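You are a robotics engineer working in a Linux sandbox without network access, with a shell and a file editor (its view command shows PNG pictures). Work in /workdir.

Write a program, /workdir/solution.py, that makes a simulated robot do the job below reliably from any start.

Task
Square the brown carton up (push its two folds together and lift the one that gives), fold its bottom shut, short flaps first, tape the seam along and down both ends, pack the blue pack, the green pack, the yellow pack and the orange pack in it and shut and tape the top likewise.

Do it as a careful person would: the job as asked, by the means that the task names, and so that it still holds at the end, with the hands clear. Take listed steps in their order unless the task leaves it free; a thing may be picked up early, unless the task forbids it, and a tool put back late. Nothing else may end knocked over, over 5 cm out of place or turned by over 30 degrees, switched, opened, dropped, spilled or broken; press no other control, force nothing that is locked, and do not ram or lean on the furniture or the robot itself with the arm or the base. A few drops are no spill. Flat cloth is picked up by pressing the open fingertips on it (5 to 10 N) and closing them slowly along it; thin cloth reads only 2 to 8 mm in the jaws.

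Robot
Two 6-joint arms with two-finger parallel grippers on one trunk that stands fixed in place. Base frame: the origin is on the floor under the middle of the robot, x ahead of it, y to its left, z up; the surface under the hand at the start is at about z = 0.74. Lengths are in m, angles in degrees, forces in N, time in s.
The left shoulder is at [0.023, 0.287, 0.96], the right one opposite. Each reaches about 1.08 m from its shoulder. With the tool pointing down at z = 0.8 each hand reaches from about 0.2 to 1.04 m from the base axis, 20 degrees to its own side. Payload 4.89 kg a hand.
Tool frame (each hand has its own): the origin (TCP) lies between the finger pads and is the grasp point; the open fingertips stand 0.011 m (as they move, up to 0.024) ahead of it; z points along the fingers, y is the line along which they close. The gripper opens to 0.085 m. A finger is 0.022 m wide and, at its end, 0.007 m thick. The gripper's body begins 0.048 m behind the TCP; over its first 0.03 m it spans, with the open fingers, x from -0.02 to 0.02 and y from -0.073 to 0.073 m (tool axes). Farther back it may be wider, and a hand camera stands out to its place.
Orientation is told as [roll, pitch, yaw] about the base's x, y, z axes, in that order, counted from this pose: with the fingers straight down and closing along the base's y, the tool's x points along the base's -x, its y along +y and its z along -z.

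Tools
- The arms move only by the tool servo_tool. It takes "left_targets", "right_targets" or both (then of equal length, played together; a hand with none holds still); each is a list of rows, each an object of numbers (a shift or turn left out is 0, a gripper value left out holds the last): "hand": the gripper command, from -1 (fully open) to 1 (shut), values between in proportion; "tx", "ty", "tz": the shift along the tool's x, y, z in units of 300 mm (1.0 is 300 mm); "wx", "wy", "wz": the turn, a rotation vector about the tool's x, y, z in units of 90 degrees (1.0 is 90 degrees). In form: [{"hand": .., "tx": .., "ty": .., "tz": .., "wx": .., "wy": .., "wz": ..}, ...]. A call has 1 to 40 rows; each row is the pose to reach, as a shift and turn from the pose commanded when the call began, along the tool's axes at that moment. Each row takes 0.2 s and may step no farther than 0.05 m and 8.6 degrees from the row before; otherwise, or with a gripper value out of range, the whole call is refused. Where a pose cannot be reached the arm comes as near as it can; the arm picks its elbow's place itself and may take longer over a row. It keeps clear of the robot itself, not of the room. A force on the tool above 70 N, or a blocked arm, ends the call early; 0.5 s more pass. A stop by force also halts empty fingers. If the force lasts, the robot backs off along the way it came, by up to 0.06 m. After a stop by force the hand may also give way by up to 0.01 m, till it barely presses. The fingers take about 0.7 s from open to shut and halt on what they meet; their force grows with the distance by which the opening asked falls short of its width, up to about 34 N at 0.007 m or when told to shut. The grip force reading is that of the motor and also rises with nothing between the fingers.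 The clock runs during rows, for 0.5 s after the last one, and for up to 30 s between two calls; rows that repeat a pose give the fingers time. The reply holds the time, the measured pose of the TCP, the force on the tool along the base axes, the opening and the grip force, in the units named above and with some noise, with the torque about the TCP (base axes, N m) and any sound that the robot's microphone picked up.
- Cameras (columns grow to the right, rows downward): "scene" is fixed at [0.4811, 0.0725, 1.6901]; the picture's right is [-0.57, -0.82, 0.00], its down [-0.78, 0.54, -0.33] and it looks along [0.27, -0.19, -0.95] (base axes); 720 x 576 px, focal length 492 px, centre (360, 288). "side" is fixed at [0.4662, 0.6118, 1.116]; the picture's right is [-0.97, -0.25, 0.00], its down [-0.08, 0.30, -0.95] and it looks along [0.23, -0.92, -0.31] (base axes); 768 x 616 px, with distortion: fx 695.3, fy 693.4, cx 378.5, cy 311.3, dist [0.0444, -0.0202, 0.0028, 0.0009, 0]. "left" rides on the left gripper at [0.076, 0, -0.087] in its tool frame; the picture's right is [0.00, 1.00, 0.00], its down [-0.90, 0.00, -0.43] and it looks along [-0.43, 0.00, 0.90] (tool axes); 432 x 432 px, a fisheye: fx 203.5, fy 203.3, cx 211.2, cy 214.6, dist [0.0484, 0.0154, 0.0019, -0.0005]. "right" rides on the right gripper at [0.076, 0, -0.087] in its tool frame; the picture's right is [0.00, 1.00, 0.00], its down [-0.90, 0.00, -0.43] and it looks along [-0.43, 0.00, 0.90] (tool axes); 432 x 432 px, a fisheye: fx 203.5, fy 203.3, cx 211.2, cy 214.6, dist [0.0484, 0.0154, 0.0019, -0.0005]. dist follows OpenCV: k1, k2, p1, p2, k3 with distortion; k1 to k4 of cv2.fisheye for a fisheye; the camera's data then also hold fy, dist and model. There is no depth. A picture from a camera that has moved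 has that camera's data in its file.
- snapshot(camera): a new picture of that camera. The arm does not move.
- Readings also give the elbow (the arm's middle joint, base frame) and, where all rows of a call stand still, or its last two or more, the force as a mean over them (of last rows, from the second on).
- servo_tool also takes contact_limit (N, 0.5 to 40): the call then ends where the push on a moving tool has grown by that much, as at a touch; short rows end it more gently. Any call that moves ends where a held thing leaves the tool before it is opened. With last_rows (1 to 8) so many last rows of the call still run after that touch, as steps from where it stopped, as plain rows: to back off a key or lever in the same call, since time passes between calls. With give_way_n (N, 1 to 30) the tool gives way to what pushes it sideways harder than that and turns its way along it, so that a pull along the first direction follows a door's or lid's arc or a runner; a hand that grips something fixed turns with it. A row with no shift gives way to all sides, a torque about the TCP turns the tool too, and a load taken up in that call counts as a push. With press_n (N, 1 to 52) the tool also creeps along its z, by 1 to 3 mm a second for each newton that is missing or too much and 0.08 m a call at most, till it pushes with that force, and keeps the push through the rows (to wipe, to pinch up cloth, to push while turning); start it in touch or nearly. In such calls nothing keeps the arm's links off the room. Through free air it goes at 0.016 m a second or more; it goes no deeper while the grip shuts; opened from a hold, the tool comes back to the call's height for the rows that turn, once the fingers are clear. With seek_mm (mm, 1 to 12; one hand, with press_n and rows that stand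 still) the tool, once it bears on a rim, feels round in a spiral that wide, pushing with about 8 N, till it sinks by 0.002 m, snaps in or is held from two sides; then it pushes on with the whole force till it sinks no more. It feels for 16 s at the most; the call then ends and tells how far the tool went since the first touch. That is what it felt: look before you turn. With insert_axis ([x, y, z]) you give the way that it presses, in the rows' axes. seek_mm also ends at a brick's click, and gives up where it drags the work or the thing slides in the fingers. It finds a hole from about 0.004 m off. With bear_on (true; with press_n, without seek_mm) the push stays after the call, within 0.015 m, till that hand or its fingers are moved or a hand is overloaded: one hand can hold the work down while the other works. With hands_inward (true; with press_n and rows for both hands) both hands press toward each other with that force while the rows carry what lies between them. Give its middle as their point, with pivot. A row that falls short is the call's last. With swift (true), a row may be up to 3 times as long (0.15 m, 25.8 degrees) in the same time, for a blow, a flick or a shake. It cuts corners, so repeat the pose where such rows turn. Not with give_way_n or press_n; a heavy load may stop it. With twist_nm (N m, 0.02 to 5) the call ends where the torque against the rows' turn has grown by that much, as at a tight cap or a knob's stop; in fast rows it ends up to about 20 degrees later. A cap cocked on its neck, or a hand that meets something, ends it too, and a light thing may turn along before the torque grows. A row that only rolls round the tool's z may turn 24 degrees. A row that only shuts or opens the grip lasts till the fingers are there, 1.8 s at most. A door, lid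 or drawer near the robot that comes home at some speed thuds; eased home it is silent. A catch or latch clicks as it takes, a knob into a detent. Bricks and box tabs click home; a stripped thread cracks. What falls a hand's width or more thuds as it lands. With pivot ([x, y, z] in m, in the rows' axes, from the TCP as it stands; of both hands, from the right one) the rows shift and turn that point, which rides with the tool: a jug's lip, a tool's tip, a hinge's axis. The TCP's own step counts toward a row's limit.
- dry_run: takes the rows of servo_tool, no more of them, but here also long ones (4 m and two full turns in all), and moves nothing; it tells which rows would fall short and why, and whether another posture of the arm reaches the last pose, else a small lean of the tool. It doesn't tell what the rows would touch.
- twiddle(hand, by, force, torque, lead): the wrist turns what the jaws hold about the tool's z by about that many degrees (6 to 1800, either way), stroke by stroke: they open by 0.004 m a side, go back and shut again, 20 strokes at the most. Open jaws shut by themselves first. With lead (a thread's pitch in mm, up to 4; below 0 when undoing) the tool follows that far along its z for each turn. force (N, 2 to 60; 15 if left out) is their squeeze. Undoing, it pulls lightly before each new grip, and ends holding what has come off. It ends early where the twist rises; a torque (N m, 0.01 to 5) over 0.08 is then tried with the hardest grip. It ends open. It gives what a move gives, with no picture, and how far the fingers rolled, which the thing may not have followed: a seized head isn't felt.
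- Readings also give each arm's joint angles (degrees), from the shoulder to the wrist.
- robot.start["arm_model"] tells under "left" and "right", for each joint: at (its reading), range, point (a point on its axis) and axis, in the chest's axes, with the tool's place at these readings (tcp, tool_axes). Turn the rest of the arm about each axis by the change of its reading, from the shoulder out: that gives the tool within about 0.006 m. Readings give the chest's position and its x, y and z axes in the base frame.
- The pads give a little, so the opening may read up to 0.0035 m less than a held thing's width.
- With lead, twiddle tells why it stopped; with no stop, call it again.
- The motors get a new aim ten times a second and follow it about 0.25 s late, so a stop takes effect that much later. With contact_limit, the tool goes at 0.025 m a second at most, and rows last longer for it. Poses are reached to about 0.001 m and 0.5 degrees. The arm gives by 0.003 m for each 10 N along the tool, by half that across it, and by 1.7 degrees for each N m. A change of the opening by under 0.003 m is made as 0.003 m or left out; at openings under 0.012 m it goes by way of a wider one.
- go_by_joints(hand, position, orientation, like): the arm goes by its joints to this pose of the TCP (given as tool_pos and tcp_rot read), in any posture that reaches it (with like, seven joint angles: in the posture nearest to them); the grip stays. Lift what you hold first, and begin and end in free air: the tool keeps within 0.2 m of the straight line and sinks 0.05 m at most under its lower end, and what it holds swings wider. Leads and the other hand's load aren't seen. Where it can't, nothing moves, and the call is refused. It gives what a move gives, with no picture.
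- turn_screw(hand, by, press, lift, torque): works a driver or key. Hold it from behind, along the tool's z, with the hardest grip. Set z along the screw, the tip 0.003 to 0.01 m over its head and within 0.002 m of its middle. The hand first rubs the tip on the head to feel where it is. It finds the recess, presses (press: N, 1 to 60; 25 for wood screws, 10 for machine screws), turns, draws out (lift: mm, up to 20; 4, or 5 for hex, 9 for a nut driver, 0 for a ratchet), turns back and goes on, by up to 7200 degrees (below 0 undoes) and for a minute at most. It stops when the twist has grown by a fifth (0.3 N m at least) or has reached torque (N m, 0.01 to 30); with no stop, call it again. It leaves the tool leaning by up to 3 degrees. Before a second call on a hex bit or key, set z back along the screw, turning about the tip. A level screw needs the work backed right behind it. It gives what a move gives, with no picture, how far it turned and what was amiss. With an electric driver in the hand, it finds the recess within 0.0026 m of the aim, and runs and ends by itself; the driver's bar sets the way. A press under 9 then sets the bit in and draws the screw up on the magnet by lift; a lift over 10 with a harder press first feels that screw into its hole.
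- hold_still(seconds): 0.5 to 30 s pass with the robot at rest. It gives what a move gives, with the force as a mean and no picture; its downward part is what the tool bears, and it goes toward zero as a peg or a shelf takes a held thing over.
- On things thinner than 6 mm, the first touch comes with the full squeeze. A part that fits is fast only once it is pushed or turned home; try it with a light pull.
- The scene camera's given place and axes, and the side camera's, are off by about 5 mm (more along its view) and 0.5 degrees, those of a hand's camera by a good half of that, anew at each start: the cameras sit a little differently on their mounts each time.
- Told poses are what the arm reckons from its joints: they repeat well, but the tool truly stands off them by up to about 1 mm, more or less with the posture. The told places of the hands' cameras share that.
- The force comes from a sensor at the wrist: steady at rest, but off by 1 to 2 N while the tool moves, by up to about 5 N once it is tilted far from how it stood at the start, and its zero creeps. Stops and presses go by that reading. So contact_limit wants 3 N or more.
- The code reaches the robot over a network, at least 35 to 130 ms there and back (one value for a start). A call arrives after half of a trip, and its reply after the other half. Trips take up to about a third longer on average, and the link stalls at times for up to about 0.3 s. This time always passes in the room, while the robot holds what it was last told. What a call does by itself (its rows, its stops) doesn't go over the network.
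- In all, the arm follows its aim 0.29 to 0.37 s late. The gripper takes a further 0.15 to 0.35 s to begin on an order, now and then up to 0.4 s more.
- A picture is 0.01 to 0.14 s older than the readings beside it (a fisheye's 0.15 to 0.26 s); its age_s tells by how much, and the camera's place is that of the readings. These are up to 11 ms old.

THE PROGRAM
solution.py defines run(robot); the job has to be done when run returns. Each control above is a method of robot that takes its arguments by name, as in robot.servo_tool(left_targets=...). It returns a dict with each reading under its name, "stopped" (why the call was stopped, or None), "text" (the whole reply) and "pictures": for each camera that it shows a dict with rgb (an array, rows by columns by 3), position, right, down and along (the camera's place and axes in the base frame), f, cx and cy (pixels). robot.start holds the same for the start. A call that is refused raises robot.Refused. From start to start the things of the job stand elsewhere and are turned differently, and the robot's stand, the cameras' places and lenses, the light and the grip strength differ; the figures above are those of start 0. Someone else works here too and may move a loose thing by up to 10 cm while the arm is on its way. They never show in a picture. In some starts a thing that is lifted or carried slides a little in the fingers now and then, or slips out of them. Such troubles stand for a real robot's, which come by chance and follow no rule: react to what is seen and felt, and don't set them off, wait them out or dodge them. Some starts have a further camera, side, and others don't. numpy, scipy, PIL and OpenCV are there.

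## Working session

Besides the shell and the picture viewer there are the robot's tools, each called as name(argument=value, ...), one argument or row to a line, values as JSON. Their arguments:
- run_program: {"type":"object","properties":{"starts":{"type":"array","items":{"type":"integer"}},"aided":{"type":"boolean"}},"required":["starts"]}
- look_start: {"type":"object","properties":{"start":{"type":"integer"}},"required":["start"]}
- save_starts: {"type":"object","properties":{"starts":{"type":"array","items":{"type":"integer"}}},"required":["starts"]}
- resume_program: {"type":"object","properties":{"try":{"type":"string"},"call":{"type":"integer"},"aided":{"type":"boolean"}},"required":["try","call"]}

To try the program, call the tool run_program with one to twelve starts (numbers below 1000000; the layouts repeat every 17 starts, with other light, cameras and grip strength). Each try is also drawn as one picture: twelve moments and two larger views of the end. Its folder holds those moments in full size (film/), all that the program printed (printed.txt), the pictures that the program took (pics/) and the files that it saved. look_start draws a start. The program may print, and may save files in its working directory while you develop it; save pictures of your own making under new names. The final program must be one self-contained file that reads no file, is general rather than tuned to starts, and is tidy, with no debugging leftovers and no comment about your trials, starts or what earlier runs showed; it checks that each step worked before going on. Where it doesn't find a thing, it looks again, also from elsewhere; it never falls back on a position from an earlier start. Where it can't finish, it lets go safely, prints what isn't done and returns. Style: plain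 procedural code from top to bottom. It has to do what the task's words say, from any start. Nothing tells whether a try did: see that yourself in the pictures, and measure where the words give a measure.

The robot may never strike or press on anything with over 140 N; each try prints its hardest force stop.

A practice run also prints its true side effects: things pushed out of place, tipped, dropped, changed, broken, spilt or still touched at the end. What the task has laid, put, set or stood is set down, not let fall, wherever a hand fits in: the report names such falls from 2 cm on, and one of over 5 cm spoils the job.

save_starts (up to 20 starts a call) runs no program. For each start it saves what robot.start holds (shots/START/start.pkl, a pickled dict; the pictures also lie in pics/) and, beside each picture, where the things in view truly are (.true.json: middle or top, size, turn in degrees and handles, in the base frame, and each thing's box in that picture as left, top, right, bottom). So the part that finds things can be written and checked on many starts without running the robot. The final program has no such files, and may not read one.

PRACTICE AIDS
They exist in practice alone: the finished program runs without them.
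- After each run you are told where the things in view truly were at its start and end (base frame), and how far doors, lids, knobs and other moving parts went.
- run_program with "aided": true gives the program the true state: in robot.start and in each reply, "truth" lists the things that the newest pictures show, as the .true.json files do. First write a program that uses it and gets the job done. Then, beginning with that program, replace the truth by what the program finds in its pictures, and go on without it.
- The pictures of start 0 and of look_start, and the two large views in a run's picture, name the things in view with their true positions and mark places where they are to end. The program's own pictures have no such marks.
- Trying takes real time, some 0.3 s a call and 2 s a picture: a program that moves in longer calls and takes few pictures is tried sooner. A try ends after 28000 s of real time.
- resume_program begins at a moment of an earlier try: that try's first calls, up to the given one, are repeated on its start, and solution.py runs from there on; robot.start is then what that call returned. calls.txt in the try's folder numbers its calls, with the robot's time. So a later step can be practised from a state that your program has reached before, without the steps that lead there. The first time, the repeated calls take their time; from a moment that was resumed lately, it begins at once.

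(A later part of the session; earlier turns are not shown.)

```bash
cd /workdir && cat solution.py | sed -n 1,420p
```

```text
"""Erects a carton, tapes its bottom, packs it and tapes its top, with two arms.

Lengths are in metres, angles in degrees, forces in newtons. A pose is a 4 x 4 matrix in the base frame.
"""
import cv2
import numpy as np
from scipy import ndimage, optimize
from scipy.spatial.transform import Rotation

UP = np.array([0.0, 0.0, 1.0])
BENCH = 0.74
HANDS = ("left", "right")

# The carton. Its frame has the origin in the middle of the walls, x along the seam and z up.
BOARD = 0.0035
HALF_LENGTH, HALF_WIDTH, HALF_HEIGHT = 0.1068, 0.0768, 0.048  # to the middle of the board
SHORT_HINGE = 0.0435
FLAP = 0.076
FLAT_LENGTH, FLAT_THICKNESS = 0.36, 0.012
SLOT = -0.03  # where the upper flaps of the flat carton meet
SLANT = {"half open": 0.064, "tube": 0.014}  # how far the carton's top springs back from over its middle
CENTRE_HEIGHT = {"flat": 0.0, "half open": 0.0, "tube": 0.0785, "standing": 0.124, "bottom up": 0.124,
                 "on its side": 0.0785, "upright": 0.0515, "closed": 0.0515}
SEAM = np.array([[-0.1, 0, HALF_HEIGHT + BOARD / 2], [0.1, 0, HALF_HEIGHT + BOARD / 2]])
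OPEN_CARTON = np.array([0.112, 0.082, 0.125])  # half sizes, with the flaps standing
WORK_HEADING = -45.0  # with the seam on this diagonal, the two arms keep clear of each other

# Length, width and height of the packs.
PACKS = {"blue": (0.072, 0.056, 0.034), "green": (0.066, 0.045, 0.030),
         "yellow": (0.060, 0.036, 0.026), "orange": (0.075, 0.040, 0.028)}
LABEL = 0.8  # the share of a pack's length and width that the label on its top takes

# The tape gun. Its frame has x from the handle to the roller, y toward the roll and z up as it lies.
GUN_HEIGHT = 0.029
HUB, HUB_RADIUS, ROLL_RADIUS = np.array([0.035, 0.010, 0.0]), 0.036, 0.0525
ROLLER = np.array([0.142, -0.051, 0.0])
HANDLE_END, HANDLE_SIZE, HANDLE_ROUNDING = np.array([-0.1535, -0.016, 0.0]), np.array([0.1275, 0.0207, 0.032]), 0.0055
GUN_GRIP, GUN_LEAN = np.array([-0.062, -0.016, 0.0]), 45.0  # at this lean the handle's end rests on the gripper

# The hands.
OPEN, SHUT = 0.085, 0.0
FINGER_WIDTH, FINGER_THICKNESS = 0.022, 0.007
HAND_CAMERA, CAMERA_TILT = np.array([0.076, 0.0, -0.087]), 25.4
JOINTS = [0, 1, 3, 4, 5, 6]
MOST_ROWS = 40
PARKED = {"left": [0.40, 0.45, 1.10], "right": [0.40, -0.50, 1.10]}

# Balls (x, y, z, radius in the tool frame) that cover the camera, the knuckles, the plug and the wrist.
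HAND_BALLS = np.array([[0.074, 0, -0.09, 0.025], [0, 0.048, -0.055, 0.022], [0, -0.048, -0.055, 0.022],
                       [-0.04, 0, -0.11, 0.022], [0, 0, -0.17, 0.045]])

# Tints: log(red / green) and log(green / blue), less those of the carton's board.
TINTS = [("grey", -0.22, -0.33), ("wood", -0.02, -0.03), ("tape", 0.2, 0.4), ("red", 0.66, -0.23),
         ("arm", -0.59, -0.48), ("blue", -0.42, -0.65), ("green", -0.62, 0.05), ("orange", 0.4, 0.24),
         ("orange", 0.17, 0.02), ("yellow", -0.06, 0.52), ("yellow", -0.09, 0.22)]

# The middles of the twelve edges of a block that spans from -1 to 1.
BLOCK_EDGES = np.array([np.roll([0, a, b], axis) for axis in range(3) for a in (-1, 1) for b in (-1, 1)])

# The robot, its last reply, the hands' commanded poses and idle forces, sounds, each camera's tint of the board, and
# the measurements of where the hands' cameras sit.
link = {"robot": None, "reply": None, "aim": {}, "idle": {}, "heard": "", "board": {},
        "mounts": {"left": [], "right": []}}

# What is known of the things: the bench's front edge, how far left it is known to go, and where everything lies.
world = {"edge": 0.0, "left": 0.0, "carton": None, "state": "flat", "folds lifted": False, "short flaps in": False,
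         "gun": None, "gun home": None, "packs": {}, "packed": {}, "held": None}


class Trouble(Exception):
    """A step has not worked."""


class Slip(Trouble):
    """What a hand held is no longer in it."""


# ---------------------------------------------------------------- geometry

def unit(v):
    v = np.asarray(v, float)
    return v / np.linalg.norm(v)


def toward(heading):
    return np.array([np.cos(np.radians(heading)), np.sin(np.radians(heading)), 0.0])


def blend(first, second, angle):
    """The direction that leans from first toward second by the angle."""
    return first * np.cos(np.radians(angle)) + second * np.sin(np.radians(angle))


def turn(axis, angle):
    return Rotation.from_rotvec(unit(axis) * np.radians(angle)).as_matrix()


def pose(position, rotation):
    result = np.eye(4)
    result[:3, :3], result[:3, 3] = rotation, position
    return result


def level_pose(x, y, heading, height=0.0):
    return pose([x, y, BENCH + height], turn(UP, heading))


def heading_of(frame):
    return np.degrees(np.arctan2(frame[1, 0], frame[0, 0]))


def place(frame, points):
    """Points of the frame, in the base frame."""
    return np.asarray(points, float) @ frame[:3, :3].T + frame[:3, 3]


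def shifted(frame, by):
    return pose(frame[:3, 3] + by, frame[:3, :3])


def gap_between(first, second):
    """Distance and angle from one pose to another."""
    angle = Rotation.from_matrix(first[:3, :3].T @ second[:3, :3]).magnitude()
    return np.linalg.norm(first[:3, 3] - second[:3, 3]), np.degrees(angle)


def between(first, second, share):
    swing = Rotation.from_matrix(first[:3, :3].T @ second[:3, :3]).as_rotvec()
    return pose(first[:3, 3] * (1 - share) + second[:3, 3] * share,
                first[:3, :3] @ Rotation.from_rotvec(swing * share).as_matrix())


def clearance(block, half_sizes, balls):
    """The smallest gap between a block and some balls (x, y, z, radius)."""
    balls = np.reshape(balls, (-1, 4))
    beyond = abs(place(np.linalg.inv(block), balls[:, :3])) - half_sizes
    return (np.linalg.norm(np.maximum(beyond, 0), axis=1) - balls[:, 3]).min(initial=1.0)


def tool_axes(fingers, camera_side):
    z = unit(fingers)
    x = unit(camera_side - z * np.dot(camera_side, z))
    return np.column_stack([x, np.cross(z, x), z])


def tool_with(tool_point, at, axes):
    """The tool pose with these axes that has one of its own points at a given place."""
    return pose(at - axes @ np.asarray(tool_point, float), axes)


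def fingertips(opening):
    """How far the fingertips stand ahead of the TCP."""
    return np.sqrt(0.055 ** 2 - (opening / 2 - 0.007) ** 2) - 0.031


def touching(point, normal, axes, opening, finger=0):
    """The tool pose that has one fingertip (finger = +1 or -1 along y) or both (0) on a plane."""
    half = FINGER_THICKNESS / 2 if finger else opening / 2 + FINGER_THICKNESS
    clear = FINGER_WIDTH / 2 * abs(normal @ axes[:, 0]) + half * abs(normal @ axes[:, 1])
    tip = [0, finger * (opening + FINGER_THICKNESS) / 2, fingertips(opening)]
    return tool_with(tip, point + normal * clear, axes)


# ---------------------------------------------------------------- arms

def reading(hand, name):
    return np.asarray(link["reply"][f"{hand}_{name}"], float)


def tool_pose(hand):
    rotation = Rotation.from_euler("xyz", reading(hand, "tcp_rot"), degrees=True).as_matrix()
    return pose(reading(hand, "tool_pos"), rotation @ np.diag([-1.0, 1.0, -1.0]))


def arm_chain(hand, angles):
    """The tool pose at these joint angles, with each joint's axis and a point on it."""
    start = link["robot"].start
    model = start["arm_model"][hand]
    frame = pose(start["chest position"], np.transpose(start["chest axes"]))
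    axes, points = [], []
    for joint, angle in zip(JOINTS, angles):
        axis, point = unit(model["axis"][joint]), np.array(model["point"][joint])
        axes.append(frame[:3, :3] @ axis)
        points.append(place(frame, point))
        rotation = turn(axis, angle - model["at"][joint])
        frame = frame @ pose(point - rotation @ point, rotation)
    tool = pose(model["tcp"], tool_axes(model["tool_axes"][2], model["tool_axes"][0]))
    return frame @ tool, np.array(axes), np.array(points)


def shoulder(hand):
    start = link["robot"].start
    return np.add(start["chest position"], start["arm_model"][hand]["point"][0])


def arm_balls(hand, angles):
    """Balls that cover the lower half of the forearm and the wrist's first two joints."""
    _, _, elbow, first, second, _ = arm_chain(hand, angles)[2]
    return [[*point, 0.052] for point in (*np.linspace(elbow, first, 5)[2:], 1.4 * first - 0.4 * second, second)]


def posture(hand, target):
    """Joint angles for a tool pose, elbow up, or None if the arm would be near a limit or the bench."""
    offset = target[:3, 3] - shoulder(hand)
    angles = np.array([-np.degrees(np.arctan2(offset[1], offset[0])), 25.0, 85.0, 110.0, 90.0, 0.0])
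    for _ in range(40):
        tool, axes, points = arm_chain(hand, angles)
        z = tool[:3, 2]
        error = np.r_[target[:3, 3] - tool[:3, 3], 0.3 * np.cross(z, target[:3, 2])]
        if np.linalg.norm(error) < 3e-4:
            break
        slope = np.hstack([np.cross(axes, tool[:3, 3] - points), 0.3 * (axes - np.outer(axes @ z, z))])[:5]
        step = np.degrees(np.linalg.solve(slope @ slope.T + 1e-5 * np.eye(5), slope @ error))
        angles[:5] += step * min(1.0, 15 / abs(step).max())
        angles[2] = max(angles[2], 5.0)
    else:
        return None
    angles[5] = np.degrees(np.arctan2(np.cross(tool[:3, 0], target[:3, 0]) @ axes[5], tool[:3, 0] @ target[:3, 0]))
    if clearance(level_pose(world["edge"] + 1, 0, 0, -1), np.array([1, 9, 1]), arm_balls(hand, angles)) < 0:
        return None
    low, high = np.array(link["robot"].start["arm_model"][hand]["range"])[JOINTS].T
    return angles if np.all((angles > low + [4, 4, 14, 4, 4, 4]) & (angles < high - 4)) else None


def reaches(hand, *targets):
    """Whether the arm can go through these poses, one after the other."""
    before = None
    for target in targets:
        angles = posture(hand, target)
        if angles is None or (before is not None and abs(angles - before).max() > 120):
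            return False
        before = angles
    return True


def least_lean(hand, path_for, leans):
    """The first of the leans with which the arm reaches a whole path."""
    return next((lean for lean in leans if reaches(hand, *path_for(lean))), leans[-1])


def grips(hand, width):
    return abs(reading(hand, "finger_gap") - width) < 0.008


def servo(**arguments):
    try:
        link["reply"] = link["robot"].servo_tool(**arguments)
    except link["robot"].Refused as refusal:
        raise Trouble(f"a move was refused: {refusal}") from refusal
    link["heard"] += " ".join(line for line in link["reply"]["text"].splitlines() if line.startswith("heard"))
    held = world["held"]
    if held and reading(held["hand"], "finger_gap") < held["width"] - 0.008:
        world["held"] = None
        link["aim"].update({hand: tool_pose(hand) for hand in HANDS})
        raise Slip(f"the {held['name']} has slipped out of the fingers")
    return link["reply"]


def servo_row(start, target):
    step = np.linalg.inv(start) @ target
    values = np.r_[step[:3, 3] / 0.3, Rotation.from_matrix(step[:3, :3]).as_rotvec() / (np.pi / 2)]
    return dict(zip(("tx", "ty", "tz", "wx", "wy", "wz"), values.tolist()))


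def subdivide(paths, step, swing):
    """Splits the legs of the hands' paths into rows of at most this length and angle."""
    rows = {hand: [] for hand in paths}
    here = {hand: link["aim"][hand] for hand in paths}
    for leg in range(max(len(path) for path in paths.values())):
        there = {hand: path[min(leg, len(path) - 1)] for hand, path in paths.items()}
        longest = np.max([gap_between(here[hand], there[hand]) for hand in paths], axis=0)
        count = max(1, int(np.ceil(max(longest[0] / step, longest[1] / swing) - 1e-6)))
        for hand in paths:
            rows[hand] += [between(here[hand], there[hand], (k + 1) / count) for k in range(count)]
        here = there
    return rows


def move(step=0.04, swing=7.5, touch=None, **paths):
    """Moves each named hand through a pose or a list of poses. With touch (N), tells whether one ended the move."""
    paths = {hand: path if isinstance(path, list) else [path] for hand, path in paths.items()}
    options = {"contact_limit": touch} if touch else {}
    for _ in range(12):
        rows = subdivide(paths, step, swing)
        sent = {hand: rows[hand][:MOST_ROWS] for hand in rows}
        reply = servo(**{f"{hand}_targets": [servo_row(link["aim"][hand], row) for row in sent[hand]] for hand in sent},
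                      **options)
        why = reply["stopped"] or ("a pose is out of reach" if "out of reach" in reply["text"] else "")
        for hand in HANDS if why else sent:
            link["aim"][hand] = tool_pose(hand) if why else sent[hand][-1]
        done = MOST_ROWS
        if "as much as was asked" in why:
            return True
        if "left the tool" in why:  # open fingers have only come off the carton: go on from the nearest row
            misses = np.sum([[gap_between(row, link["aim"][hand]) @ np.array([1, 0.003]) for row in sent[hand]]
                             for hand in sent], axis=0)
            done = int(np.argmin(misses))
        elif why:
            raise Trouble(why)
        paths = {hand: rows[hand][done:] for hand in rows if rows[hand][done:]}
        if not paths:
            return False
    raise Trouble("a move is stopped again and again")


def grip(**openings):
    servo(**{f"{hand}_targets": [{"hand": float(np.clip(1 - 2 * opening / OPEN, -1, 1))}] * 2
                          for hand, opening in openings.items()})


def raised(hand, target, height):
    """The pose lifted to this height, and drawn toward the shoulder as far as the arm needs."""
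    target = shifted(target, UP * max(0.0, height - target[2, 3]))
    inward = unit((shoulder(hand) - target[:3, 3]) * [1, 1, 0])
    for distance in np.arange(0, 0.3, 0.015):
        if reaches(hand, shifted(target, inward * distance)):
            return shifted(target, inward * distance)
    return target


def travel(**targets):
    """Moves through free air by the joints, so that the wrist rolls the way round that its range allows."""
    starts, ends = {}, {}
    for hand, target in targets.items():
        link["aim"][hand] = tool_pose(hand)
        starts[hand], ends[hand] = reading(hand, "joint angles")[JOINTS], posture(hand, target)
        if ends[hand] is None:
            raise Trouble("a pose is out of reach")
    legs = 1 + int(max(abs(ends[hand] - starts[hand]).max() for hand in targets) / 7)
    move(step=0.048, swing=8.4, **{
        hand: [arm_chain(hand, starts[hand] + (ends[hand] - starts[hand]) * k / legs)[0] for k in range(1, legs)]
        + [target] for hand, target in targets.items()})


def come_down(height, **targets):
    """Travels at this height to above the targets, and goes down to them."""
    travel(**{hand: raised(hand, target, height) for hand, target in targets.items()})
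    move(step=0.03, **targets)


def rise(height, *hands):
    move(step=0.03, **{hand: [shifted(link["aim"][hand], UP * 0.01), raised(hand, link["aim"][hand], height)]
                       for hand in hands})


def park(*hands):
    targets = {hand: pose(PARKED[hand], tool_axes(-UP, toward(180))) for hand in hands}
    targets = {hand: target for hand, target in targets.items() if gap_between(tool_pose(hand), target)[0] > 0.01}
    if targets:
        travel(**targets)


def tare(*hands):
    for hand in hands:
        link["idle"][hand] = reading(hand, "wrist_force")


def push_on(hand, direction):
    """How hard the hand is pushed in this direction, since it was tared."""
    return (reading(hand, "wrist_force") - link["idle"][hand]) @ direction


def bear(hand, force, normal=UP, give=0.0004, deepest=0.016):
    """Steps against a surface until the hand presses on it with this force; returns how far it went."""
    depth = 0.0
    for _ in range(10):
        missing = force - push_on(hand, normal)
        if abs(missing) < 0.12 * force or (missing > 0 and depth >= deepest):
            break
        step = np.clip(missing * give, -0.004, 0.004)
        depth += step
        move(**{hand: shifted(link["aim"][hand], -normal * step)})
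    if push_on(hand, normal) < force / 2:
        raise Trouble(f"the {hand} hand finds nothing to press on")
    return depth


# ---------------------------------------------------------------- cameras

def sample(picture, image, points):
    """The values of an image of this picture's size where the points appear; NaN outside it."""
    axes = np.transpose([picture["right"], picture["down"], picture["along"]])
    x, y, z = ((np.reshape(points, (-1, 3)) - picture["position"]) @ axes).T
    off = np.hypot(x, y) + 1e-9
    if picture.get("model") == "fisheye":
        angle = np.arctan2(off, z)
        scale = angle * np.polyval([*picture["dist"][::-1], 1], angle ** 2) / off
    else:
        scale = 1 / np.maximum(z, 1e-3)
    pixels = [picture["cy"] + picture.get("fy", picture["f"]) * y * scale, picture["cx"] + picture["f"] * x * scale]
    return ndimage.map_coordinates(image, pixels, order=1, cval=np.nan).reshape(np.shape(points)[:-1])


def rays(picture, pixels):
    """The directions in which the camera sees these pixels (column, row)."""
    lens = np.array([[picture["f"], 0, picture["cx"]], [0, picture.get("fy", picture["f"]), picture["cy"]], [0, 0, 1]])
    pixels = np.reshape(pixels, (-1, 1, 2)).astype(float)
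    if picture.get("model") == "fisheye":
        flat = cv2.fisheye.undistortPoints(pixels, lens, np.array(picture["dist"], float))
    else:
        flat = cv2.undistortPoints(pixels, lens, None)
    return flat[:, 0] @ np.array([picture["right"], picture["down"]]) + picture["along"]


def at_height(picture, pixels, height):
    """The points at this height over the bench that appear at these pixels."""
    directions, eye = rays(picture, pixels), np.asarray(picture["position"])
    return eye + directions * (BENCH + height - eye[2]) / np.minimum(directions[:, 2:], -1e-3)


def grid(*ranges):
    return np.stack(np.meshgrid(*ranges, indexing="ij"), axis=-1)


def with_tints(picture, camera):
    """Adds each pixel's light, whiteness, warmth and nearest tint. A camera's first picture must show the bench."""
    logs = np.log(cv2.GaussianBlur(picture["rgb"].astype(np.float32), (0, 0), 0.6) + 4)
    tint, light = logs[..., :2] - logs[..., 1:], logs.max(axis=2)
    if camera not in link["board"]:
        points = grid(np.arange(0.62, 0.95, 0.01), np.arange(-0.52, 0.0, 0.01), [BENCH]).reshape(-1, 3)
```

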